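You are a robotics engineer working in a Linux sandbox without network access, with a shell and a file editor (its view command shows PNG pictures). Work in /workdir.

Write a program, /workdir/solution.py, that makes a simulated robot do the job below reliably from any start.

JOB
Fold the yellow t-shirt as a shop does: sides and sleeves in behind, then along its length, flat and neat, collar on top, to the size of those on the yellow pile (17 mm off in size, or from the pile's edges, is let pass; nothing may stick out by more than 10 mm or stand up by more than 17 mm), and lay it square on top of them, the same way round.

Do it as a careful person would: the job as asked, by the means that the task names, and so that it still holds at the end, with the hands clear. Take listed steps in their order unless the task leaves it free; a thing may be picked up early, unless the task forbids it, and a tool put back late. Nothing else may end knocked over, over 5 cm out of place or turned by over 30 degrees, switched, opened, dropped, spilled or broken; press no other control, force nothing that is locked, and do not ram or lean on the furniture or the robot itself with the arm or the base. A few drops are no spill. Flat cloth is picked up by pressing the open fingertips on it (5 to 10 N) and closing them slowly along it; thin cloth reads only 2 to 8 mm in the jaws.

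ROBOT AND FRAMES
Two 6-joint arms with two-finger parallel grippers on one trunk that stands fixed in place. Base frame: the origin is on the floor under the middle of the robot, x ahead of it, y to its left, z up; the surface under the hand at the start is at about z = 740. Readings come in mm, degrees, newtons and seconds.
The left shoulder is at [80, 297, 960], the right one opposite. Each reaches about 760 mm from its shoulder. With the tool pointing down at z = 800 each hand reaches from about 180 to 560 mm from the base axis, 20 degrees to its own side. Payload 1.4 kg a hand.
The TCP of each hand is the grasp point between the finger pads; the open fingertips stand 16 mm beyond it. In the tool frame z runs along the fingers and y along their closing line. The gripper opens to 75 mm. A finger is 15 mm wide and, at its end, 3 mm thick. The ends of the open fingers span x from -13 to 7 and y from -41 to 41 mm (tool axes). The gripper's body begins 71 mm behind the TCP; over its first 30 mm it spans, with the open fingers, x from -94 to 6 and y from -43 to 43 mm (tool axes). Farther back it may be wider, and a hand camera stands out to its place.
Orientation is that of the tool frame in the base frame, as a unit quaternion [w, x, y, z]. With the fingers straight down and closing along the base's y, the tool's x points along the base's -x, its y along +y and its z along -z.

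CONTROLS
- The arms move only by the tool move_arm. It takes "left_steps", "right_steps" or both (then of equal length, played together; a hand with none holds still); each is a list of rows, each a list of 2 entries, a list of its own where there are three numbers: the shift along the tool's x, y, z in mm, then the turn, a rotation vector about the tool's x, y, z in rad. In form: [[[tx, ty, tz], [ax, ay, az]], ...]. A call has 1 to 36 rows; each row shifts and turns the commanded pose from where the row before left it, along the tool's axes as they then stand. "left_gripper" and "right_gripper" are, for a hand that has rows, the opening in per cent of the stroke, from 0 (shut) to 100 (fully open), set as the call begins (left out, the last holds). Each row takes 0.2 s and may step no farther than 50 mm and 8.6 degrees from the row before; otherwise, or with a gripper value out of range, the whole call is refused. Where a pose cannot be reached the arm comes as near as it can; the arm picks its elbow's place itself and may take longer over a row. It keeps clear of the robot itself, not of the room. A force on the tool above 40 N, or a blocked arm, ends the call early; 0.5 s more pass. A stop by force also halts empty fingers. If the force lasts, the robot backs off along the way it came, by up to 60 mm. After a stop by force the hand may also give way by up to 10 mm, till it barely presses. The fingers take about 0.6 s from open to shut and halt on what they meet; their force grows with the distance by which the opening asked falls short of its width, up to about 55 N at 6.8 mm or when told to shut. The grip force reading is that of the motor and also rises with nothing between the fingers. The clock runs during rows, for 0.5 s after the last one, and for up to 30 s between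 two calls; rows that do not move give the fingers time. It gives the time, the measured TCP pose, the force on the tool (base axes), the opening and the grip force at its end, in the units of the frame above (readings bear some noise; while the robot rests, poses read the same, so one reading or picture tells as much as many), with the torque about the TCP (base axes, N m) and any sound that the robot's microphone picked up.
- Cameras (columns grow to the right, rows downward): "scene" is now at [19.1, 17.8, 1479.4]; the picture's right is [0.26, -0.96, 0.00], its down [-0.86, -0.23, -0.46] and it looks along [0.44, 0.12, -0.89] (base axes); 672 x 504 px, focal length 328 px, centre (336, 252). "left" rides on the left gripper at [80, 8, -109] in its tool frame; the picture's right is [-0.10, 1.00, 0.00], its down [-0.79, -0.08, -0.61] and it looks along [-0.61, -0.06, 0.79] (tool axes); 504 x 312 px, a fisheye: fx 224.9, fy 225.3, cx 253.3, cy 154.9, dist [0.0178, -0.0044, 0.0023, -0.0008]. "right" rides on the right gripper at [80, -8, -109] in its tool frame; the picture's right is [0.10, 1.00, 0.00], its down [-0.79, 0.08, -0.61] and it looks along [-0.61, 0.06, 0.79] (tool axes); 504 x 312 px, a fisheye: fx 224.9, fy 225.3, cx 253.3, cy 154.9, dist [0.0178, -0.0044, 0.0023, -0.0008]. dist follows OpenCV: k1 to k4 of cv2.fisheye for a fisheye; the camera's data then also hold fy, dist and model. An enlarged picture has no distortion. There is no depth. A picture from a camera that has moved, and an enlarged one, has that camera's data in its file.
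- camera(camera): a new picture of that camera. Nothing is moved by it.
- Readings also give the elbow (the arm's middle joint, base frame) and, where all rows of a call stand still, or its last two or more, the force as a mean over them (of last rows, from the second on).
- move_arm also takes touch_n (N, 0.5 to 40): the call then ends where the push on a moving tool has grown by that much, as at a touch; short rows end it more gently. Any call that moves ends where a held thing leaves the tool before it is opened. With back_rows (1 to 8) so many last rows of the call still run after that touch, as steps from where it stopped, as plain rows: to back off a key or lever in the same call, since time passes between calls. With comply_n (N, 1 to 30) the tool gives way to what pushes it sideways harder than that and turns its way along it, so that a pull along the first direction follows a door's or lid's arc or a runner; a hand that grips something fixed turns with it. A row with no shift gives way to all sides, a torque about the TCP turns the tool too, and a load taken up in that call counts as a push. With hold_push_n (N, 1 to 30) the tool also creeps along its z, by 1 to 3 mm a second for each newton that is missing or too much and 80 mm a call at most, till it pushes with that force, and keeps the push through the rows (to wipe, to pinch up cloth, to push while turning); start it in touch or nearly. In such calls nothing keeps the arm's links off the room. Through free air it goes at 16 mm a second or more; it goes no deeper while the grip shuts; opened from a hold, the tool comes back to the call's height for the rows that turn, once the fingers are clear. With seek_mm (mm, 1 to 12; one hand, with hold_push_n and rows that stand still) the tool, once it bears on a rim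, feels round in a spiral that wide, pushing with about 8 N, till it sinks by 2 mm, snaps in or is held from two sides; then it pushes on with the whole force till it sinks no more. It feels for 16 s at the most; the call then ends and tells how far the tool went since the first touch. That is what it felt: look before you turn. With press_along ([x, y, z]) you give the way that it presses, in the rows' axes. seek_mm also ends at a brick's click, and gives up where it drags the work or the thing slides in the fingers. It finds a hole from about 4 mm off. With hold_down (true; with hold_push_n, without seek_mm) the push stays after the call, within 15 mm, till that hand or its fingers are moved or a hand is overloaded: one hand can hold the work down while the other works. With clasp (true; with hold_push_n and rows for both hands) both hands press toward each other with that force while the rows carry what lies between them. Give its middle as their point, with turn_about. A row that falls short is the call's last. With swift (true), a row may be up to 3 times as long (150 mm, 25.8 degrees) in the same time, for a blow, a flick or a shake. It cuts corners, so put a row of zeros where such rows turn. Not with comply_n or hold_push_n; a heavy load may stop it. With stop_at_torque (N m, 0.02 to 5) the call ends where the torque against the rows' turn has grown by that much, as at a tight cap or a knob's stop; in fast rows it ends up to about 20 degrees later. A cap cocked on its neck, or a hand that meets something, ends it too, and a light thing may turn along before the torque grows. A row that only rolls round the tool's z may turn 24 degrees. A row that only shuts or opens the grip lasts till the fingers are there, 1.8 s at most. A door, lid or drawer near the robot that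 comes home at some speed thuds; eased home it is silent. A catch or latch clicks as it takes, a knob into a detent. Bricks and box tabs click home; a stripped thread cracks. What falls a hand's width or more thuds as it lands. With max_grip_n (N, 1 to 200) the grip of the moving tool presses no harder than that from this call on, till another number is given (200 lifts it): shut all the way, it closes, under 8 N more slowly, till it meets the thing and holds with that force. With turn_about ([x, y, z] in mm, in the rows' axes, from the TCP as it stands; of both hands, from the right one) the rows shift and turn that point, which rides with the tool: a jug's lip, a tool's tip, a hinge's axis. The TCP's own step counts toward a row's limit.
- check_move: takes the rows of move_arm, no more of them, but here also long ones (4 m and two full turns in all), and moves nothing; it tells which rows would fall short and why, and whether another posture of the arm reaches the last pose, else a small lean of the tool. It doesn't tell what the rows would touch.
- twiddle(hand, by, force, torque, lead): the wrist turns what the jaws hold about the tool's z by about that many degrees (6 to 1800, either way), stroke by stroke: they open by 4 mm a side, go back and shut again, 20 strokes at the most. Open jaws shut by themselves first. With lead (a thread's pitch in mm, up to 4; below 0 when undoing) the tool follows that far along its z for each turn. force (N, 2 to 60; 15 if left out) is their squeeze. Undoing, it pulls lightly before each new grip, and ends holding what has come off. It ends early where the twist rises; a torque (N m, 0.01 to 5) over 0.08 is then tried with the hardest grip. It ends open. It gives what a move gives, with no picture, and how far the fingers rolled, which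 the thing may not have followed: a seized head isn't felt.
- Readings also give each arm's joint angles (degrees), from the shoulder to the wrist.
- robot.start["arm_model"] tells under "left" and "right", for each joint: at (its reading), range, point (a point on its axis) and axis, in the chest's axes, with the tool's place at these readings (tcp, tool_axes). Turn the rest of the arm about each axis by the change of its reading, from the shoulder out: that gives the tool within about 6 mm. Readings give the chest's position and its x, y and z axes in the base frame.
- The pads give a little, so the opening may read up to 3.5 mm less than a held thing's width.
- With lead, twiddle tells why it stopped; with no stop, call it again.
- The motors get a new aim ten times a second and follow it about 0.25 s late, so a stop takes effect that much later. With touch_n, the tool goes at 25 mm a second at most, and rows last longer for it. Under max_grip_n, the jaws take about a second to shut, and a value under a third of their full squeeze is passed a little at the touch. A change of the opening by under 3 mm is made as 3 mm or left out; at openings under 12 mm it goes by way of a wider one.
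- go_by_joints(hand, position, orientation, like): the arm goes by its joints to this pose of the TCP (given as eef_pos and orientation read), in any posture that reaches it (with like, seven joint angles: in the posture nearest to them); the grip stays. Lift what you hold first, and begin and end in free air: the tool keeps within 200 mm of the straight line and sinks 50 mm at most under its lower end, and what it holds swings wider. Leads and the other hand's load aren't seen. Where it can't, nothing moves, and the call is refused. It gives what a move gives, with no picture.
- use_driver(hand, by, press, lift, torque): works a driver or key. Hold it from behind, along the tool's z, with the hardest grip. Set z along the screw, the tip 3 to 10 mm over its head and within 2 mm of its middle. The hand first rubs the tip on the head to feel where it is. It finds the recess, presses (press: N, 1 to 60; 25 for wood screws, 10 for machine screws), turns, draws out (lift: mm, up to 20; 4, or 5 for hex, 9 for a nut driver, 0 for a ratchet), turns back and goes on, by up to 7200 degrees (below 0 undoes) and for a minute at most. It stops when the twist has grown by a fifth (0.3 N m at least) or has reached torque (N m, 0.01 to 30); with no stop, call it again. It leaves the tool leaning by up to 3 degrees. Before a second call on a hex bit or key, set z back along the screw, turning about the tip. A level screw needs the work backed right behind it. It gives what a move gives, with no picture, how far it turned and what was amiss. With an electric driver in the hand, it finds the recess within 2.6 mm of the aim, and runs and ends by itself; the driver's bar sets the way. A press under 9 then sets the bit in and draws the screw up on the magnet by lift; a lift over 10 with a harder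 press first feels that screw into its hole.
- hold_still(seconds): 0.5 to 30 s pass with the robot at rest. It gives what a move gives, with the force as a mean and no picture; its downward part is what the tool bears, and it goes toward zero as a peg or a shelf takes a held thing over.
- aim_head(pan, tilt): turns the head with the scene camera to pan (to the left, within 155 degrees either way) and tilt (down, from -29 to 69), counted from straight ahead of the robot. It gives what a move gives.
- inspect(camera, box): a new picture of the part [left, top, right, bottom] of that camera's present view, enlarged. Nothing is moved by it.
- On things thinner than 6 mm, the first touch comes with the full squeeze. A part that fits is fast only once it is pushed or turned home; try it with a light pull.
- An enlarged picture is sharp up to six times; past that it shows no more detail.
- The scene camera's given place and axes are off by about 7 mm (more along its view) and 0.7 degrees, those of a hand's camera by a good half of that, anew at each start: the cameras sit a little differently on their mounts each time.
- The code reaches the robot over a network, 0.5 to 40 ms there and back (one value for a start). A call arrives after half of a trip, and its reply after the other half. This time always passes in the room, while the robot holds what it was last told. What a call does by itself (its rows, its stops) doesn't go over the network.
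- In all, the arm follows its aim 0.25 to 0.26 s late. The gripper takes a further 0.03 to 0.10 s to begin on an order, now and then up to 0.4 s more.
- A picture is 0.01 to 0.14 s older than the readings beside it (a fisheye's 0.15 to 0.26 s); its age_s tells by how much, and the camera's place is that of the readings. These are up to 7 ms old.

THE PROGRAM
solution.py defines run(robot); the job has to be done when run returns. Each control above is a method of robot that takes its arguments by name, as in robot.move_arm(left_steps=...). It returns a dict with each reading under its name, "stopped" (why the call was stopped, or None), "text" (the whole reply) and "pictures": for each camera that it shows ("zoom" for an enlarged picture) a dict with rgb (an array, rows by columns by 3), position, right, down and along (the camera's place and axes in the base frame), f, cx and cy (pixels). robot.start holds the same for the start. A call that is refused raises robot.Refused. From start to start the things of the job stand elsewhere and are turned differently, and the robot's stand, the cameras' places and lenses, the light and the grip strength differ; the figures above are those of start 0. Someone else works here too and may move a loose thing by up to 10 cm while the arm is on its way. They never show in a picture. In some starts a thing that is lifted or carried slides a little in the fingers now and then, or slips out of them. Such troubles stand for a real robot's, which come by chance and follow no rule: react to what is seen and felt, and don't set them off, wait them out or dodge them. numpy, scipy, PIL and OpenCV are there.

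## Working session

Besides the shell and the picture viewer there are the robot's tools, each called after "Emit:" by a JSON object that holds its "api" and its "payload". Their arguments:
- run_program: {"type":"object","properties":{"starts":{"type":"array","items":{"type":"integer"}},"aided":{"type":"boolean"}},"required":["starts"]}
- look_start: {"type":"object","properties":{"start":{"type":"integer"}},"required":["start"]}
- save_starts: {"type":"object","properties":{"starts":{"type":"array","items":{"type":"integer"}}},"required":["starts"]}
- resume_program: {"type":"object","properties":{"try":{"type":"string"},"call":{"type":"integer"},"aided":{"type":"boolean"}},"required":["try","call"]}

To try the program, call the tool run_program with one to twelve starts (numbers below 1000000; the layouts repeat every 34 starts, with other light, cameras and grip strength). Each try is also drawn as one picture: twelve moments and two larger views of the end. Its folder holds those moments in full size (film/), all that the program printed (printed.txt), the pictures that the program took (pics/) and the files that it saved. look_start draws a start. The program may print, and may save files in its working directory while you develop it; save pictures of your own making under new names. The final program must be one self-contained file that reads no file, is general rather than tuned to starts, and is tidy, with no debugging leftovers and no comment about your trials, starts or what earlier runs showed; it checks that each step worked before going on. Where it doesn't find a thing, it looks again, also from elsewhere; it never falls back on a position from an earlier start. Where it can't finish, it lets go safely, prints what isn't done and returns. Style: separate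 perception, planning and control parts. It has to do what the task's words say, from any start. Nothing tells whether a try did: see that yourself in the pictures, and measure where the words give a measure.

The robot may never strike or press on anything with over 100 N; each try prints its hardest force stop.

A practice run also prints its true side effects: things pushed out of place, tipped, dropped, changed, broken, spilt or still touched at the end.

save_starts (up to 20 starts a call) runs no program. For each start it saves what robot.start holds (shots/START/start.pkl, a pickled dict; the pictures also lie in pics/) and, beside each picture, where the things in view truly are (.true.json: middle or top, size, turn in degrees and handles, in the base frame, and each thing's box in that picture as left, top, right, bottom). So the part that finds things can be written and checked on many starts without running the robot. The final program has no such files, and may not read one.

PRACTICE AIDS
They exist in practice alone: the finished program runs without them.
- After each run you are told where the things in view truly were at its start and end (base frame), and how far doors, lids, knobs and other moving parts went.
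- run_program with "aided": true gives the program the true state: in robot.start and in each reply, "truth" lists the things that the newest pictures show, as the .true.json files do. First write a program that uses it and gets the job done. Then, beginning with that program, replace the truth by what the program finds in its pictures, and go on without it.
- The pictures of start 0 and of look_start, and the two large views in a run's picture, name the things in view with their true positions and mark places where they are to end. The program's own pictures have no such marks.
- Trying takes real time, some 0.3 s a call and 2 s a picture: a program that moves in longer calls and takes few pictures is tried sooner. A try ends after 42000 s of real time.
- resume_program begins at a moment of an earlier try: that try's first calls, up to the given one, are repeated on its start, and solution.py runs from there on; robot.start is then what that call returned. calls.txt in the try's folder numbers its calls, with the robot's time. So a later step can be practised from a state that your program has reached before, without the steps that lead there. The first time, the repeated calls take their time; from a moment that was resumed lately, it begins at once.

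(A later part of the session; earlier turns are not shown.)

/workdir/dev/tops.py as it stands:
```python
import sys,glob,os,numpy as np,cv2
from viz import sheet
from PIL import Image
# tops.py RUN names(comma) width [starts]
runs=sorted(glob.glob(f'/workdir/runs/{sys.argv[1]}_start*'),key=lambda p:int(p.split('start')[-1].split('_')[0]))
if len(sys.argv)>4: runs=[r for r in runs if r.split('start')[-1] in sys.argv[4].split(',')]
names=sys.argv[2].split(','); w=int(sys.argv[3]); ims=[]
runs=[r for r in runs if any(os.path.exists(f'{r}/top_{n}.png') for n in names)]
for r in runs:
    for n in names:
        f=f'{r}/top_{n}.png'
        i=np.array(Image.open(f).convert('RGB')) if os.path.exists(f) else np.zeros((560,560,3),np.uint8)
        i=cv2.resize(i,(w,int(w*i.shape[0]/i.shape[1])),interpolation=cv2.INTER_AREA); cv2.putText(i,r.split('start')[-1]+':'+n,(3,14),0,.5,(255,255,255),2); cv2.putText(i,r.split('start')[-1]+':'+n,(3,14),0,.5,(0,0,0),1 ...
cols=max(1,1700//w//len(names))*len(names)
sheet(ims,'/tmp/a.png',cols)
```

View /tmp/flap.png

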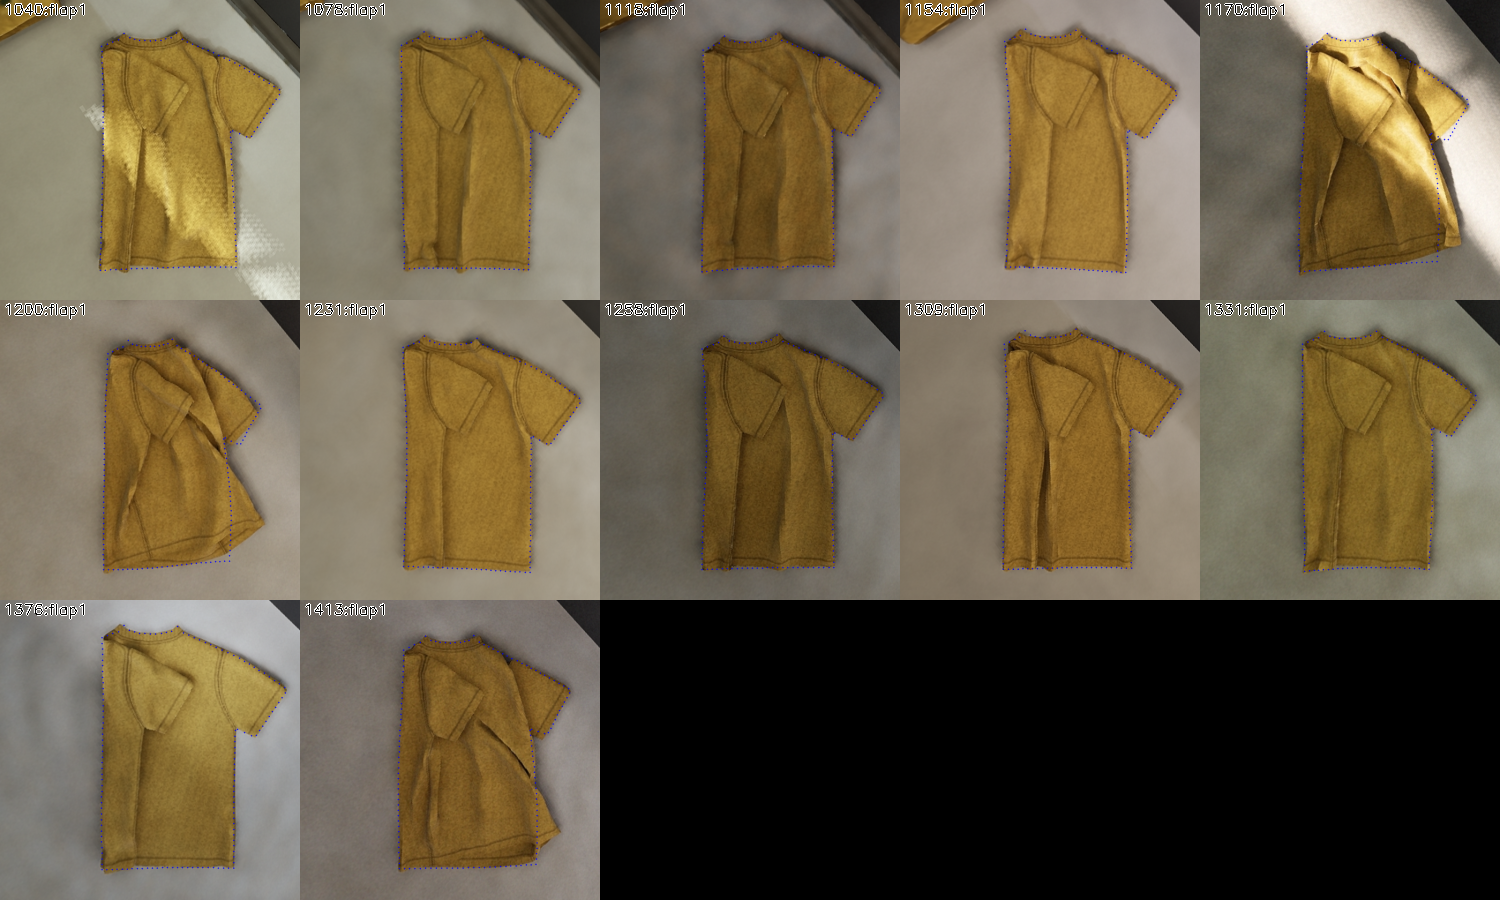

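View /tmp/strip.png

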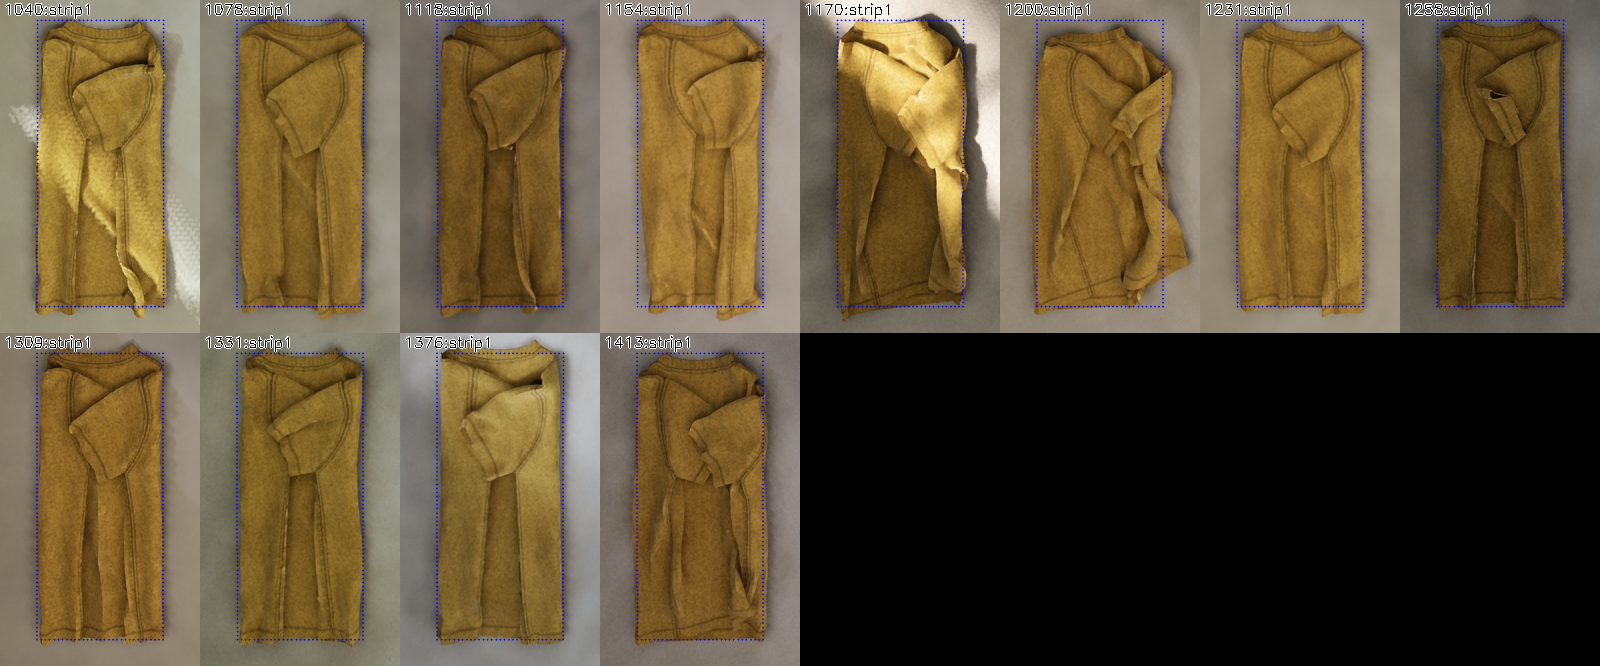

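View /tmp/packet.png

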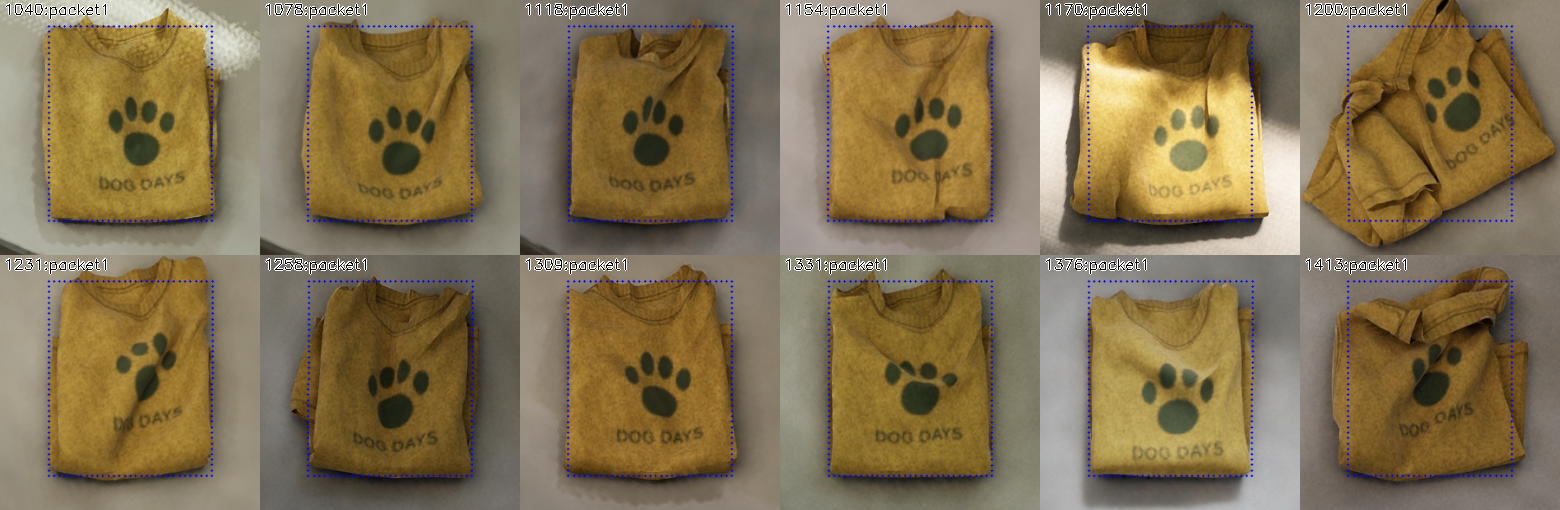

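```bash
cd /workdir/dev; python3 tops.py 030 open2 300; cp /tmp/a.png /tmp/open2.png;  python3 tops.py 026 open2 300; cp /tmp/a.png /tmp/open2_026.png; ls ../runs/026_start*/ | head -60 | tr '\n' ' '; cd ../runs; for s in 030_*; do echo == $s; grep -nE "ASTRAY|MISSED|SHORT|STOP|^open|^folded on one|hold |hard" $s/log.txt | head -22 | cut -c1-170; done
```

```text
../runs/026_start462/: calls.txt film.png log.txt printed.txt shots.pkl solution.py survey_6.pkl survey_6.pkl.h top_0.png top_1.png top_2.png top_3.png top_5.png top_6.png top_7.png top_b.png top_d.png top_e.png top_f.png top_l.png top_p.png top_t.png  ../runs/026_start508/: calls.txt film.png log.txt printed.txt shots.pkl solution.py survey_6.pkl survey_6.pkl.h top_0.png top_1.png top_2.png top_3.png top_5.png top_6.png top_7.png top_b.png top_d.png top_e.png top_f.png top_l.png top_p.png top_t.png  ../runs/026_start534/: calls.txt film.png log.txt printed.txt shots.pkl solution.py survey_6.pkl survey_6.pkl.h top_0.png top_1.png top_2.png == 030_start1040
4:open: shift [-0.   5.5] -1.4 share 1.00 strain 0.2 at [514.   41.9] 14.6
5:  hold left (30, 135) cost 0 heading 0
6:  hold right (362, -165) cost 3 heading 40
12:  hard right 29 at [701. -81. 735.] q [ 17.  81.  34.  22.  82. -10.]
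24:open: shift [10.6 23.3] -2.2 share 0.96 strain 1.3 at [506.  156.2] -86.2
39:folded on one side: shift [ -5.7 -11.8] 2.0 share 1.00 strain 0.5 at [531.2  77. ] -133.0
52:  ASTRAY [('left', array([13.9,  8.2,  8.1]))]
73:  ASTRAY [('right', array([10.5,  4.8, 33.2]))]
== 030_start1078
4:open: shift [-4.3  2.4] 0.3 share 1.00 strain 0.1 at [515.3 123.2] 8.3
5:  hold left (30, 135) cost 0 heading -20
6:  hold right (362, -165) cost 4 heading 20
12:  hard right 22 at [689. -21. 740.] q [24. 81. 33. 19. 91.  1.]
18:  STOP stopped in row 1 (right hand): the arm was blocked; the commanded pose is now the measured one
25:open: shift [14.7 -4.9] 0.3 share 0.99 strain 1.2 at [487.7 150. ] -83.7
38:  ASTRAY [('left', array([ 4. , -8.9, 16. ]))]
39:  ASTRAY [('left', array([ -8.2,   1.4, -20.1]))]
42:folded on one side: shift [  0.1 -10.5] 0.8 share 0.99 strain 0.6 at [524.6  75.3] -134.2
144:  MISSED ['right']
== 030_start1118
4:open: shift [-0.2 -3.8] 0.8 share 1.00 strain 0.2 at [501.9 125.8] 4.8
5:  hold left (30, 135) cost 0 heading -20
6:  hold right (362, -165) cost 2 heading 40
12:  ASTRAY [('right', array([ 7.5,  4.3, 19.5]))]
13:  ASTRAY [('right', array([-15.5,  -5.8, -26.6]))]
25:open: shift [17.5  4.2] 2.0 share 0.98 strain 1.5 at [503.6 149. ] -82.0
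40:folded on one side: shift [-6.3 -5.1] 0.8 share 1.00 strain 0.6 at [533.  76.] -134.2
132:  SHORT [('right', "row 1 (row 1: the arm can't take that pose from this posture; short by 0.0 mm and 3.0 degrees)")]
== 030_start1154
4:open: shift [-5.6  1.5] 0.3 share 1.00 strain 0.2 at [496.2  59.8] 20.3
5:  hold left (30, 135) cost 0 heading 40
6:  hold right (362, -165) cost 9 heading 20
12:  hard right 231 at [700. -44. 730.] q [22. 82. 33. 18. 90.  1.]
19:  hard right 17 at [703. -39. 746.] q [22. 81. 34. 17. 91.  1.]
25:open: shift [16.8  3.4] -2.3 share 0.99 strain 1.0 at [486.6 147.9] -86.3
40:folded on one side: shift [-16.6   2.1] -0.4 share 0.99 strain 0.8 at [542.2  81.3] -135.4
86:  hard right 21 at [ 619. -116.  758.] q [ 16.  74.  35.  51.  76. -37.]
89:  hard right 39 at [ 659. -142.  838.] q [ 13.  66.  35.  48.  79. -38.]
104:  MISSED ['right']
105:  hard right 30 at [ 624. -177.  745.] q [  4.  76.  35.  50.  61. -27.]
157:  MISSED ['right']
== 030_start1170
6:open: shift [1.6 1.7] -0.4 share 1.00 strain 0.2 at [473.7   7.8] -12.4
7:  hold left (30, 135) cost 0 heading -20
8:  hold right (362, -165) cost 0 heading 20
23:open: shift [13.3  7.8] -1.5 share 1.00 strain 0.7 at [477.2 152.1] -85.5
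38:folded on one side: shift [ 18.2 -22.1] 4.4 share 0.82 strain 0.9 at [513.6  61.6] -130.6
99:  MISSED ['right']
145:  MISSED ['right']
151:  MISSED ['right']
== 030_start1200
6:open: shift [3.3 1.9] 0.3 share 1.00 strain 0.2 at [427.5  64.1] -3.7
7:  hold left (30, 135) cost 0 heading 60
8:  hold right (362, -165) cost 0 heading 40
18:  ASTRAY [('left', array([ 5.8,  1.6, 25.8]))]
22:  ASTRAY [('left', array([20.1,  0.8, 39.3]))]
23:  ASTRAY [('left', array([-14.2,   0.4, -13.6]))]
26:open: shift [17.2 -6.5] 1.8 share 0.77 strain 1.2 at [472. 148.] -82.2
36:  MISSED ['left']
37:  SHORT [('left ', "row 1 (row 1: the arm can't take that pose from this posture; short by 0.0 mm and 4.0 degrees)")]
47:folded on one side: shift [  5.  -22.8] 4.9 share 0.82 strain 1.2 at [524.1  70.1] -130.1
51:  ASTRAY [('right', array([ -5.5,  -7.1, -21.2]))]
== 030_start1231
6:open: shift [ 0.2 -5.5] 0.8 share 1.00 strain 0.2 at [418.3  -7.7] 4.8
7:  hold left (30, 135) cost 2 heading 60
8:  hold right (362, -165) cost 0 heading 60
23:open: shift [ 24.7 -12.6] 4.0 share 0.95 strain 1.7 at [475.  141.3] -80.0
38:folded on one side: shift [-9.3 -9. ] 1.0 share 1.00 strain 0.6 at [532.8  80.4] -134.0
71:  ASTRAY [('right', array([-12.6,  -9.6, -22.5]))]
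== 030_start1258
6:open: shift [0.2 4.4] -1.2 share 1.00 strain 0.2 at [472.2 163.4] -5.2
7:  hold left (30, 135) cost 0 heading -20
8:  hold right (362, -165) cost 0 heading 20
12:  ASTRAY [('right', array([10.8,  2.1, 16.7]))]
13:  ASTRAY [('right', array([ -8.6,  -6.4, -14.8]))]
25:open: shift [8.6 0.7] -0.3 share 0.99 strain 1.1 at [472.7 156.4] -84.3
38:  ASTRAY [('left', array([  2.2, -11.1,  21.7]))]
41:folded on one side: shift [ 9.2 -9.6] 1.2 share 1.00 strain 0.7 at [519.9  67.2] -133.8
== 030_start1309
6:open: shift [-4.3 -1.2] 0.1 share 1.00 strain 0.2 at [473.8 -69.3] -15.9
7:  hold left (30, 135) cost 0 heading -40
8:  hold right (362, -165) cost 0 heading 20
23:open: shift [25.4 16.2] -3.8 share 0.99 strain 0.7 at [478.3 140.5] -87.8
38:folded on one side: shift [-13.5  -3.4] 0.9 share 0.99 strain 0.8 at [539.6  79.5] -134.1
54:  ASTRAY [('left', array([-11.9,   3.6, -16.3]))]
== 030_start1331
6:open: shift [ 0.6 -4. ] 1.0 share 1.00 strain 0.3 at [442.9 -54.6] 17.0
7:  hold left (30, 135) cost 1 heading 60
8:  hold right (362, -165) cost 0 heading 40
18:  ASTRAY [('left', array([17.5,  3. ,  9.9]))]
24:open: shift [23.3 17.3] -2.6 share 1.00 strain 1.0 at [479.8 142.8] -86.6
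39:folded on one side: shift [-9.5 -4. ] -0.2 share 1.00 strain 0.8 at [533.3  80.2] -135.2
87:  hard right 24 at [ 650. -440.  837.] q [-17.  65.  35.  52.  74. -24.]
101:  MISSED ['right']
105:  MISSED ['right']
106:  ASTRAY [('right', array([-14.8,   2.5, -17.5]))]
149:  MISSED ['right']
== 030_start1376
4:open: shift [-6. -5.] 1.6 share 1.00 strain 0.3 at [478.3 -44. ] 21.6
5:  hold left (30, 135) cost 0 heading 60
6:  hold right (362, -165) cost 2 heading 40
23:open: shift [11.   1.1] 0.2 share 1.00 strain 1.0 at [481.1 154.3] -83.8
38:folded on one side: shift [-12.9   1.3] -0.4 share 0.99 strain 0.5 at [539.   79.2] -135.4
86:  hard right 31 at [ 673. -293.  833.] q [  1.  67.  34.  53.  78. -38.]
100:  MISSED ['right']
101:  ASTRAY [('right', array([-13.3,   3.1, -13.6]))]
105:  MISSED ['right']
109:  MISSED ['right']
171:  MISSED ['right']
172:  hard right 15 at [ 579. -566.  787.] q [-32.  72.  33.  58.  64. -35.]
== 030_start1413
6:open: shift [ 1.3 -6.1] 2.3 share 1.00 strain 0.3 at [467.5 -26. ] -5.7
7:  hold left (30, 135) cost 0 heading -20
8:  hold right (362, -165) cost 0 heading 20
23:open: shift [24.9 -5.3] -0.1 share 0.98 strain 0.6 at [466.8 139.6] -84.1
38:folded on one side: shift [ 12.4 -20.6] 3.0 share 0.89 strain 0.7 at [514.9  67.9] -132.0
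84:  MISSED ['right']
88:  MISSED ['right']
92:  hard right 32 at [ 651. -393.  749.] q [-11.  76.  36.  39.  77. -26.]
95:  hard right 50 at [ 669. -437.  829.] q [-14.  68.  36.  38.  79. -28.]
109:  MISSED ['right']
110:  ASTRAY [('right', array([13. , -8.7, 15.3]))]
114:  MISSED ['right']
115:  ASTRAY [('right', array([  9.7, -11.2,  13. ]))]
119:  MISSED ['right']
134:  MISSED ['right']
138:  MISSED ['right']
142:  MISSED ['right']
156:  MISSED ['right']
205:  MISSED ['right']
225:  MISSED ['right']
229:  MISSED ['right']
247:  MISSED ['right']Traceback (most recent call last):
  File "/workdir/dev/tops.py", line 15, in <module>
    sheet(ims,'/tmp/a.png',cols)
    ~~~~~^^^^^^^^^^^^^^^^^^^^^^^
  File "/workdir/dev/viz.py", line 26, in sheet
    W=max(i.shape[1] for i in ims);H=max(i.shape[0] for i in ims);rows=(len(ims)+cols-1)//cols
ValueError: max() iterable argument is empty
```

View /tmp/open2.png

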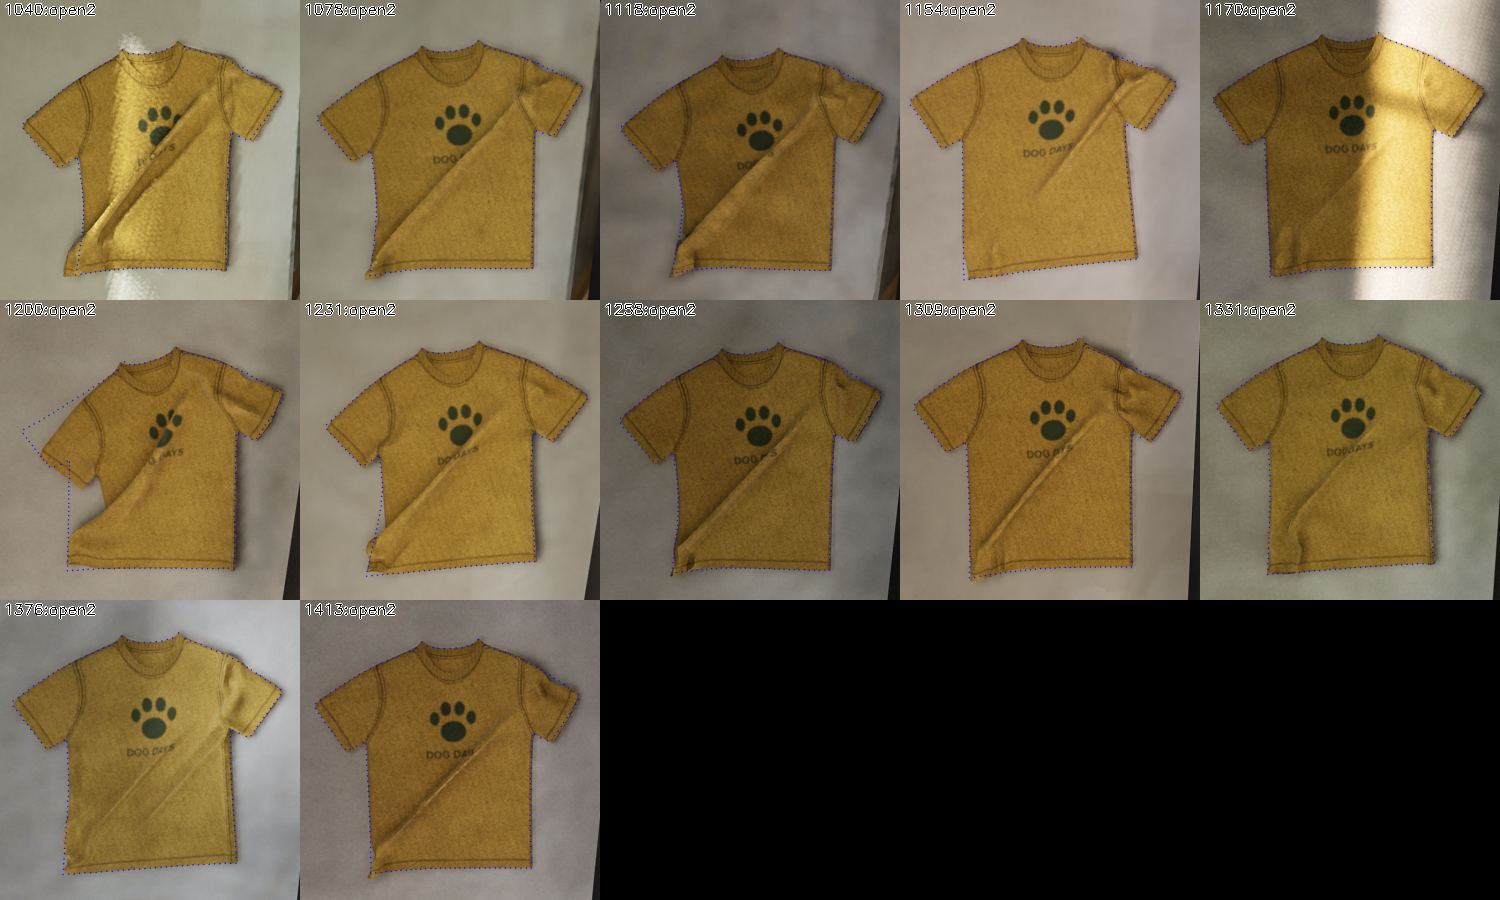

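```bash
cd /workdir/runs; head -50 030_start1170/log.txt | cut -c1-200; head -48 030_start1413/log.txt | tail -28| cut -c1-200; head -40 030_start1200/calls.txt | cut -c1-220; ls 030_start1170 030_start1170/film
```

```text
  TRUTH top 748 centre [483, 10, 742] corners [[221, -104, 742], [541, -261, 743], [649, 232, 743], [292, 222, 742]] neck [681, -33, 742] own [[292, 222, 742], [221, -104, 742], [541, -261, 743], [649
  SLAB top ([275, -351, 771], 3, 0)
  SLAB bottom ([286, -346, 750], 0, 0)
SEARCH open aim -10 rough [260.8  52.9] -12 pile (array([ 277.9, -353.8]), 1.8)
  area 1.03 whole True
open: shift [1.6 1.7] -0.4 share 1.00 strain 0.2 at [473.7   7.8] -12.4
  hold left (30, 135) cost 0 heading -20
  hold right (362, -165) cost 0 heading 20
  new cloth 0
  left sees: change [ 5.6 -4.9  3.2] [-0.4 -0.9  2.3] share 0.99 n 540 surprise 1
  right sees: change [ 0.8 -6.9 -0.1] [-0.7  1.2 -3.4] share 1.00 n 541 surprise 3
[press 2 []] t=18.3 real=147 gap=283
    l tip=[320.7 183.6 743.7] e=[-1.2  3.3  3.7] h/l/t=-19/4/0 F=12.1 o=39.9
    r tip=[ 578.5 -186.7  742.5] e=[-5.1 -0.7  2.5] h/l/t=20/19/-0 F=7.8 o=40.0
  left touch: off 0.7
  right touch: off -0.5
  landed {'left': (array([-1.8,  0.4,  1.2]), 3.4, 10.0), 'right': (array([-5.8, -1.8,  0.4]), 2.9, 10.2)}
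[laid] t=26.0 real=541 gap=165
    l tip=[592.2 366.1 746.5] e=[3.1 0.6 0.5] h/l/t=-91/5/1 F=0.5 o=3.4
    r tip=[326.5   8.4 747.7] e=[5.6 4.  1.7] h/l/t=-51/20/1 F=1.9 o=2.8
  TRUTH top 756 centre [474, 150, 742] corners [[301, 358, 743], [238, 16, 742], [729, 69, 742], [602, 400, 742]] neck [489, -49, 742] own [[602, 400, 742], [301, 358, 743], [238, 16, 742], [729, 69, 
  area 0.96 whole True
open: shift [13.3  7.8] -1.5 share 1.00 strain 0.7 at [477.2 152.1] -85.5
  new cloth 0
  left sees: change [ 1.5 -3.5  0.1] [ 0.  -0.4  0.1] share 0.99 n 536 surprise 2
  right sees: change [ 1.1 -2.7 -4.4] [ 0.   0.2 -0. ] share 0.73 n 484 surprise 3
[press 7 []] t=47.6 real=691 gap=155
    l tip=[368.7 331.8 742.4] e=[-7.  -1.9  2.4] h/l/t=94/12/1 F=11.9 o=40.2
    r tip=[396.1 -31.5 740.2] e=[2.6 1.3 5.2] h/l/t=94/12/-1 F=6.3 o=39.8
  left touch: off -0.6
  right touch: off -2.8
  landed {'left': (array([-5.1, -2.1,  0.8]), 2.2, 11.8), 'right': (array([ 3.2,  1.3, -0.6]), 3.2, 8.1)}
[laid] t=61.8 real=1135 gap=135
    l tip=[707.3 151.  753.6] e=[-3.  -7.4 -0.4] h/l/t=34/46/-10 F=0.7 o=2.1
    r tip=[ 444.9 -110.9  755.1] e=[0.5 2.2 1.1] h/l/t=46/12/-0 F=0.6 o=3.1
  TRUTH top 773 centre [467, 84, 747] corners [[286, 137, 745], [403, -133, 742], [721, 174, 747], [461, 331, 748]] neck [367, -88, 743] own [[504, 316, 742], [672, 206, 748], [376, 34, 755], [286, 13
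  area 0.92 whole True
folded on one side: shift [ 18.2 -22.1] 4.4 share 0.82 strain 0.9 at [513.6  61.6] -130.6
  new cloth 0
  left sees: change [ 0.8  1.8 -5.5] [0.6 0.3 0.5] share 0.95 n 494 surprise 10
  right sees: change [ 3.1 -3.1 -9.3] [-0.6  1.   0.4] share 0.79 n 624 surprise 14
[press 12 []] t=86.9 real=1320 gap=66
    l tip=[518.  312.5 737.5] e=[ 0.3  6.6 -2.5] h/l/t=50/8/0 F=7.8 o=42.1
    r tip=[302.2 135.4 735.8] e=[1.1 0.9 5.8] h/l/t=49/8/-2 F=9.9 o=43.1
  left touch: off -5.5
  right touch: off -7.2
  landed {'left': (array([-1.6,  5.6, -3.5]), 2.2, 9.0), 'right': (array([ 6.3, -4.8, -2.9]), 2.4, 9.7)}
  TRUTH top 771 centre [463, 89, 747] corners [[285, 109, 741], [401, -130, 742], [708, 192, 748], [482, 318, 752]] neck [365, -86, 743] own [[505, 310, 750], [662, 218, 746], [373, 38, 753], [300, 13
  far edge moved [-18. -14. -11. -11.  -9.  -7.  -4. -28.]
  far edge moved [-18. -14. -11. -11.  -9.  -7.  -4. -28.]
  TRUTH top 762 centre [481, 141, 743] corners [[305, 340, 742], [250, 6, 744], [737, 68, 742], [603, 389, 747]] neck [499, -54, 742] own [[603, 389, 747], [305, 340, 742], [260, -1, 745], [737, 68, 7
  area 0.91 whole True
open: shift [24.9 -5.3] -0.1 share 0.98 strain 0.6 at [466.8 139.6] -84.1
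  new cloth 0
  left sees: change [-0.6  0.9 -1.5] [-0.7  0.1  0.3] share 0.90 n 479 surprise 1
  right sees: change [-5.  -4.1  1.1] [ 0.8 -1.7 -0. ] share 1.00 n 908 surprise 15
[press 7 []] t=53.1 real=785 gap=165
    l tip=[355.5 321.3 739.6] e=[-6.5  1.1 -0.4] h/l/t=95/12/0 F=12.5 o=39.5
    r tip=[388.8 -34.4 740.8] e=[0.4 0.9 5.8] h/l/t=95/12/-0 F=6.9 o=39.5
  left touch: off -3.4
  right touch: off -2.2
  landed {'left': (array([-7.1, -0.1, -1.3]), 2.3, 11.3), 'right': (array([ 0.7,  0.2, -0.5]), 3.0, 8.6)}
[laid] t=67.3 real=1214 gap=121
    l tip=[707.8 150.3 756.6] e=[-2.5 -8.1  2.6] h/l/t=33/47/-11 F=1.3 o=2.3
    r tip=[ 453.9 -106.4  754.8] e=[4.4 1.6 0.8] h/l/t=46/13/-0 F=1.2 o=3.0
  TRUTH top 768 centre [485, 84, 747] corners [[283, 122, 742], [451, -128, 758], [745, 165, 748], [537, 320, 755]] neck [382, -81, 742] own [[537, 320, 755], [695, 203, 745], [401, 19, 754], [283, 12
  area 0.93 whole True
folded on one side: shift [ 12.4 -20.6] 3.0 share 0.89 strain 0.7 at [514.9  67.9] -132.0
  new cloth 0
  left sees: change [-0.2  0.5 -1.7] [ 0.5  0.4 -0.1] share 0.98 n 502 surprise 2
  right sees: change [-0.1 -0.7 -5.8] [ 0.3  0.4 -0.3] share 0.91 n 548 surprise 7
[press 12 []] t=91.9 real=1361 gap=89
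    l tip=[534.6 319.9 736.4] e=[5.  5.  6.4] h/l/t=48/9/-1 F=11.3 o=42.9
    r tip=[289.2 131.7 736.2] e=[ 0.5 -1.2  1.2] h/l/t=49/8/-3 F=8.8 o=42.9
  left touch: off -6.6
  right touch: off -6.8
  landed {'left': (array([ 9.3,  1.2, -3.7]), 1.9, 8.0), 'right': (array([ 1.9, -3.6, -3.5]), 2.7, 9.9)}
  TRUTH top 766 centre [483, 87, 747] corners [[284, 107, 741], [451, -127, 758], [742, 171, 747], [557, 321, 741]] neck [382, -81, 742] own [[548, 311, 750], [691, 208, 745], [401, 20, 752], [292, 12
1 2.3 s move_arm
2 4.6 s move_arm
3 5.4 s go_by_joints
4 6.1 s go_by_joints
5 7.3 s aim_head
6 7.3 s camera
7 8.0 s inspect
8 11.4 s move_arm
9 13.7 s move_arm
10 16.0 s move_arm
11 16.1 s inspect
12 16.2 s camera
13 16.3 s camera
14 17.7 s move_arm
15 18.9 s move_arm
16 19.6 s move_arm
17 21.9 s move_arm
18 24.9 s move_arm
19 27.6 s move_arm
20 28.4 s go_by_joints
21 29.1 s move_arm
22 30.2 s move_arm
23 31.6 s move_arm
24 32.3 s go_by_joints
25 33.5 s move_arm
26 34.2 s go_by_joints
27 35.0 s move_arm
28 38.1 s move_arm
29 41.2 s move_arm
30 42.0 s go_by_joints
31 42.7 s go_by_joints
32 42.7 s inspect
33 45.8 s move_arm
34 48.4 s move_arm
35 50.9 s move_arm
36 50.9 s inspect
37 51.1 s camera
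38 51.2 s camera
39 52.5 s move_arm
40 53.6 s move_arm
030_start1170:
bare1.pkl
calls.txt
film
film.png
log.txt
pics
printed.txt
solution.py
survey1.pkl
survey2.pkl
survey3.pkl
survey4.pkl
top_bare1.png
top_end1.png
top_flap1.png
top_follow1.png
top_follow2.png
top_follow3.png
top_follow4.png
top_follow5.png
top_open1.png
top_open2.png
top_packet1.png
top_packet2.png
top_strip1.png
top_survey1.png
top_survey2.png
top_survey3.png
top_survey4.png

030_start1170/film:
00_0s.png
01_15s.png
02_38s.png
03_55s.png
04_76s.png
05_94s.png
06_117s.png
07_140s.png
08_170s.png
09_200s.png
10_247s.png
11_282s.png
```

```bash
cd /workdir/dev; grep -n "def \|^class " job11.py | head -80; grep -n "def flip" -A48 job11.py p19.py | cut -c1-200 | head -120
```

```text
4:def above(xy, z=0.0): return np.r_[xy, TABLE_Z + z]
5:def wrap(degrees): return (degrees + 180) % 360 - 180
6:def between(a, b, shift, turn, length=432):
9:def half_outline(hem, shoulder):
12:def trailing_angle(start, end, angle, length=240.0):
17:def turning_frames(start, end, pile, count=6, diagonal=-42.0):
31:def arc_frame(start, end, share):
36:def pull_point(start, end, v, middle=112.0):
44:def towed(frame, grip, path):
52:def tow_route(start, end, grip, count=40):
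55:    def path(bow): return a + share * (b - a) + 4 * bow * share * (1 - share) * direction(bearing(b - a) + 90)
61:def clearance(a, b):
65:def staging(start, end, grip, slip, gap):
72:def plan_approach(start, end, base):
74:    def reach(frame, u): return np.linalg.norm(frame.at(u, -55) - base)
88:class Job:
89:    def __init__(self, robot):
93:    def zoom(self, poly, z=750):
104:    def look(self, poly=None, z=CLOTH_Z):
110:    def calibrate(self, hands, field, z=CLOTH_Z):
114:    def cost(self, hand, goals):
119:    def best(self, hand, ways):
122:    def press(self, goals, harder=0, load=7.0, learn=True):
136:    def peek(self, h): self.robot.inspect(camera=h, box=[172, 110, 332, 230])
137:    def pinch(self, goals, field, opening=40, z=CLOTH_Z, deeper=None, show=(), scoop=None, least=None):
162:    def release(self, ways, opening=40):
167:    def turn(self, shape, F1, field, pile, lift):
170:        def way(heading, uv, lean):
183:    def flip(self, shape, G, hem, shoulder, field, path, taut=16):
190:        def line(back, z, slack=1.0, G=G):
199:    def fold_over(self, shape, mask, widths, field, high, opening=42, inside=28):
217:        def arc(share):
229:    def fold_length(self, S, end, corners, mask, field, high, length, in_turn, inside=42, tilt=3, target=(220, -50)):
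242:        def pair(F, u, z, rise, spread=4, slack=0.3, lean=0):
266:    def side_pinch(self, K, at, edge, field, tilt=14, scoop=14, opening=54, outside=11, lean=10):
279:    def holding(self, F, grip, z, tilt):
281:    def let_go(self, F):
284:    def stage(self, K, S, edges, field):
293:    def drag(self, K, at, length, edges, Q, mask, field, top, tilt, mark):
304:        def place(left):
307:        def height(left): return np.interp(left, (8, 20, 34, 52, 280, 320, 400), (58, 76, 96, top, top, 76, 24))
308:        def goal(left): return self.holding(place(left), grip, height(left), np.interp(height(left), (24, 58), (18, tilt)))
309:        def route(a, b): return [goal(left) for left in np.linspace(a, b, int((a - b) / 24) + 2)[1:]]
311:        def shoot(tag):
314:        def check(tag, guess, z=810):
319:        def truth_error():
322:            def ordered(c, angle): l = Frame(c.mean(0), angle).local(c); return c[np.argsort(np.arctan2(l[:, 1], l[:, 0]))]
343:    def survey(self, P, z, name):
job11.py:183:    def flip(self, shape, G, hem, shoulder, field, path, taut=16):
job11.py-184-        m = self.m; F = shape.frame
job11.py-185-        spots = {"left": (26, -hem), "right": (394, -shoulder)}
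job11.py-186-        g = {h: Goal(above(shape.at(*spots[h]), 2), F.angle + 180, 12) for h in HANDS}
job11.py-187-        self.pinch(g, field)
job11.py-188-        span = np.linalg.norm((m.arms["left"].tip - m.arms["right"].tip)[:2]) + taut
job11.py-189-        end = {"left": np.array([26, hem * 0.96]), "right": np.array([26 + span, shoulder * 0.97])}
job11.py-190-        def line(back, z, slack=1.0, G=G):
job11.py-191-            return {h: Goal(above(G.at(end[h][0], end[h][1] - back), z), G.angle + 180, 12, slack=slack) for h in HANDS}
job11.py-192-        first = {h: g[h].but(np.r_[F.v * 20, 60], slack=.5) for h in HANDS}
job11.py-193-        start, top = Frame(F.at(0, -2 * hem + 40), F.angle), Frame(G.at(0, -path[0][0]), G.angle)
job11.py-194-        rise = [line(0, z, G=between(start, top, shift, turn)) for shift, turn, z in ((0.15, 0.1, 190), (0.5, 0.5, 310))]
job11.py-195-        m.glide([first] + rise + [line(*path[0])], step=35)
job11.py-196-        state(m, "top")
job11.py-197-        m.glide([line(*p) for p in path[1:]] + [line(0, 14, .5)], step=25)
job11.py-198-        self.release({h: np.r_[G.v * 12, 55] for h in g})
job11.py-199-    def fold_over(self, shape, mask, widths, field, high, opening=42, inside=28):
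job11.py-200-        m = self.m; F = shape.frame
job11.py-201-        u, v = side_edge(self.view, mask, F, 1, (10, 400)); far = line_fit(u, v); note(f"  far edge {v[::43]}")
job11.py-202-        line = [F.at(u, np.polyval(far, u) - w) for u, w in zip((0, 400), widths)]
job11.py-203-        L = Frame(line[0], bearing(line[1] - line[0]))
job11.py-204-        rim = {"left": (16, -164.5), "right": (322, -251)}
job11.py-205-        held = {h: L.local(shape.at(*rim[h]) + F.v * inside) for h in HANDS}
job11.py-206-        g = {h: Goal(above(L.at(held[h][0], held[h][1] - opening / 2), 2), F.angle + 180, 8, -2.5 * (h == "right")) for h in HANDS}
job11.py-207-        self.pinch(g, field, opening, deeper={"left": np.r_[F.v * 4, 0], "right": np.r_[F.v * 10, 0]}, least={"left": 0.8, "right": 1.85})
job11.py-208-        for h, more in (("left", 8), ("right", 14)): held[h][1] += more * self.tries[h]
job11.py-209-        note(f"  held {held} got { {h: L.local(m.arms[h].tip[:2]) for h in g} }")
job11.py-210-        view = View([self.zoom(rect(F, -60, 500, 300))]); keep("p", view, F)
job11.py-211-        mask = view.blob(rect(F, 0, 400, 70)); moved = {h: 0.0 for h in HANDS}
job11.py-212-        if mask is not None:
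job11.py-213-            u2, v2 = side_edge(view, mask & self.free, F, 1, (10, 400)); change = v2 - np.interp(u2, u, v); fine = np.abs(change) < 40
job11.py-214-            note(f"  far edge moved {change[::43]}")
job11.py-215-            if fine.sum() > 200: moved = {h: np.clip(np.polyval(line_fit(u2[fine], change[fine]), held[h][0]), -28, 5) for h in HANDS}
job11.py-216-        ends = {"left": 24, "right": high}
job11.py-217-        def arc(share):
job11.py-218-            goals = {}
job11.py-219-            for h in HANDS:
job11.py-220-                r = max(-held[h][1], 35); a = share * (np.pi - np.arcsin((ends[h] - 18) / r))
job11.py-221-                z = ends[h] if share == 1 else max(8 + 10 * share + (0.8 + 0.2 * share ** 3) * r * np.sin(a), ends[h] + 5 if share > 0.5 else 0)
job11.py-222-                v = -r * np.cos(a) - 3 * share + moved[h] - (opening / 2 + moved[h]) * (1 - share) ** 3
job11.py-223-                goals[h] = replace(g[h], tip=above(L.at(held[h][0], v), z), slack=.4, tilt=0)
job11.py-224-            return goals
job11.py-225-        m.glide([arc(s) for s in (0.14, 0.32, 0.52, 0.72, 0.88, 1)], step=22)
job11.py-226-        state(m, "laid")
job11.py-227-        m._call({h: [[[0, 0, 0], [0, 0, 0]]] for h in HANDS}, None, left_gripper=66, right_gripper=90)
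job11.py-228-        m.glide([{h: m.arms[h].goal.but(np.r_[F.v * 12, 50], slack=0.5) for h in HANDS}], step=20)
job11.py-229-    def fold_length(self, S, end, corners, mask, field, high, length, in_turn, inside=42, tilt=3, target=(220, -50)):
job11.py-230-        m = self.m; opening = inside + 12
job11.py-231-        ring = S.local(self.view.contour(mask)); model = np.c_[ring, outward_normals(ring, 5)][ring[:, 0] < 105][::2]
```

```bash
cd /workdir/dev; cat p19.py | cut -c1-220 | head -70; sed -n 122,166p job11.py | cut -c1-220; python3 tops.py 026 2 300; cp /tmp/a.png /tmp/b.png;  python3 tops.py 025 2 300; cp /tmp/a.png /tmp/c.png
```

```text
def run(robot):
    J = Job(robot); m = J.m
    view = J.look(); F, share = find_flat_shirt(view)
    Q, share = find_pile(view, F.at(*OUTLINE.T)); note(f"START {F.origin} {F.angle:.1f} pile {Q.at(108, 0)} {Q.angle:.1f}")
    J.free = view.grid.fill(rect(Q, -20, 235, 112)) == 0
    def shape_of(F, outline, name):
        view = J.look(rect(F, -60, 500, 300)); mask = view.blob(rect(F, 0, 400)) & J.free
        s = Shape(view.contour(mask), F, outline)
        note(f"{name}: shift {F.local(s.frame.origin)} {s.frame.angle - F.angle:.1f} share {s.share:.2f} strain {s.strain:.1f}")
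        keep(name, view, s.frame, [s.at(*along_outline(outline, 10).T)])
        return s, mask, view.grid.distance(mask)
    def measure(F, length, z, name):
        view = J.look(rect(F, -60, length + 60, 200), z); mask = view.blob(rect(F, 0, length - 30)) & J.free
        S = square_up(view, mask, F, length)
        (ul, vl), (ur, vr) = side_edge(view, mask, S, 1, (10, length - 35)), side_edge(view, mask, S, -1, (10, length - 35))
        ev, eu = end_edge(view, mask, S, 1, (-85, 85)); end = np.percentile(eu, 95); k = len(vl) // 9
        note(f"{name}: at {S.origin} {S.angle:.1f} shift {F.local(S.origin)} {S.angle - F.angle:.1f} left {vl[::k]} right {vr[::k]} end {end:.0f} {eu[::17]}")
        keep(name, view, S, [rect(S, 0, length)], z=z, u=(-40, length + 30), v=(-150, 150))
        return S, end, {"left": (ul, vl), "right": (ur, vr), "end": (ev, eu)}, mask, view.grid.distance(mask)
    path = [(362, 380), (362, 352), (300, 320), (215, 240), (45, 42)]
    lift, high3, top, tilt = 6, 55, 100, 24
    s, mask, field = shape_of(F, OUTLINE, "0")
    T = centred((np.clip(F.at(216, 0)[0], 470, 490), 165), -84, 432)
    J.turn(s, T, field, rect(Q, -6, 223), lift)
    s, mask, field = shape_of(T, OUTLINE, "1")
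    hem, shoulder = 96, 99
    F = centred((530, 70), -135, 432)
    J.flip(s, Frame(F.at(0, -27), F.angle), hem, shoulder, field, path)
    s, mask, field = shape_of(F, half_outline(hem, shoulder), "2")
    J.fold_over(s, mask, (184, 188), field, 50)
    S, end, edges, mask, field = measure(s.frame, 430, 746, "3")
    S = Frame(S.origin, wrap(S.angle))
    corners = {}
    for h, name in (("left", "right"), ("right", "left")):
        v = np.median(edges[name][1][-35:-5]) + {'left': 18, 'right': -17}[h]; corners[h] = (float(np.interp(v, *edges["end"])), float(v))
    K = J.fold_length(S, end, corners, mask, field, high3, 238, VAR % 2 == 1)
    K, end, edges, mask, field = measure(K, 225, 754, "5")
    Q, share = find_pile(View([J.zoom(rect(Q, -120, 350, 220))]), rect(K, 0, 225, 100)); note(f"PILE {Q.at(108, 0)} {Q.angle:.1f} share {share:.2f}")
    cost, at, S = plan_approach(K, centred(Q.at(110, 0), Q.angle, end), m.chains["right"].points[0][:2]); note(f"PLAN cost {cost:.1f} at {at} {S and (S.at(112, 0), round(S.angle))}")
    if S is not None:
        J.stage(K, S, edges, field)
        K, end, edges, mask, field = measure(S, 225, 754, "7")
    mark = Print(J.view.cameras[-1], K, 768)
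    length = end
    T = J.drag(K, at, length, edges, Q, mask, field, top, tilt, mark)
    view = J.look(rect(Q, -100, 330, 200), 790)
    J.truth_error()
    P, score = mark.find(view.cameras[-1], T, 810)
    note(f"  PRINT end {T.local(P.at(length / 2, 0)) - (length / 2, 0)} {P.angle - T.angle:.1f} score {score:.2f}")
    keep("6", view, Q, [rect(Q, -6, 223)], z=795, u=(-60, 280), v=(-150, 150))
    J.survey(T, 62, "6"); m.travel(PARK)
    state(m, "end")
    def press(self, goals, harder=0, load=7.0, learn=True):
        m = self.m; todo = goals
        for depth in (2, 7, 12, 17):
            m.glide([{h: g.but(-UP * depth) for h, g in todo.items()}], step=9.5)
            todo = {h: g for h, g in todo.items() if m.arms[h].force[2] < 5 and m.arms[h].tip[2] - g.tip[2] + depth < 5}
            if not todo: break
        m.bear({h: load + harder for h in goals})
        weak = {h: load + harder for h in goals if m.arms[h].force[2] < 0.8 * load}
        if weak: note(f"  weak {list(weak)}"); m.bear(weak)
        state(m, f"press {depth}", goals)
        for h, g in goals.items():
            arm = m.arms[h]
            if learn and abs(arm.tip[2] - g.tip[2]) < 14:
                arm.learn_touch(max(g.tip[2] + 1, TABLE_Z + (arm.opening / 2 + 3) * abs(np.sin(np.radians(g.tilt)))), 2.5)
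    def peek(self, h): self.robot.inspect(camera=h, box=[172, 110, 332, 230])
    def pinch(self, goals, field, opening=40, z=CLOTH_Z, deeper=None, show=(), scoop=None, least=None):
        m = self.m
        if field is not None:
            m.travel({h: g.but(UP * 70) for h, g in goals.items()}, opening, rest=2)
            self.calibrate(goals, field, z)
        todo, self.tries = dict(goals), {}
        for attempt in range(3):
            m.glide([{h: g.but(UP * 26) for h, g in todo.items()}], step=15, opening=opening + 8 * attempt)
            self.press(todo, 2 * attempt)
            for h in show:
                if h in todo: self.peek(h)
            self.tries.update({h: attempt for h in todo})
            if scoop and any(np.any(scoop[h]) for h in todo):
                for h, g in todo.items(): m.arms[h].goal = replace(m.chains[h].goal(m.arms[h].q, g.heading), slack=g.slack, floor=g.floor)
                m.glide([{h: m.arms[h].goal.but(scoop[h]) for h in todo}], step=max(np.linalg.norm(scoop[h]) for h in todo) / 3 + 0.1, opening=0, rest=4, forces={h: -UP * 7 for h in todo})
            else: m.grip(todo, 0, max_grip_n=40)
            for h in show:
                if h in todo: self.peek(h)
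            note("  landed " + str({h: ((m.arms[h].tip - goals[h].tip).round(1), m.arms[h].opening, m.arms[h].force[2]) for h in todo}))
            todo = {h: g.but(deeper[h] if deeper else 0) for h, g in todo.items() if not (least[h] if least and not attempt else 0.8) < m.arms[h].opening < 12}
            if not todo: return True
            note("  MISSED " + str(list(todo)))
            if attempt == 2: return False
            m.grip(todo, 26)
            m.glide([{h: g.but(UP * 48) for h, g in todo.items()}], step=20)
    def release(self, ways, opening=40):
        m = self.m
        state(m, "laid", ways)
        m.grip(ways, opening)
        m.glide([{h: m.arms[h].goal.but(w, slack=0.5) for h, w in ways.items()}], step=20)
```

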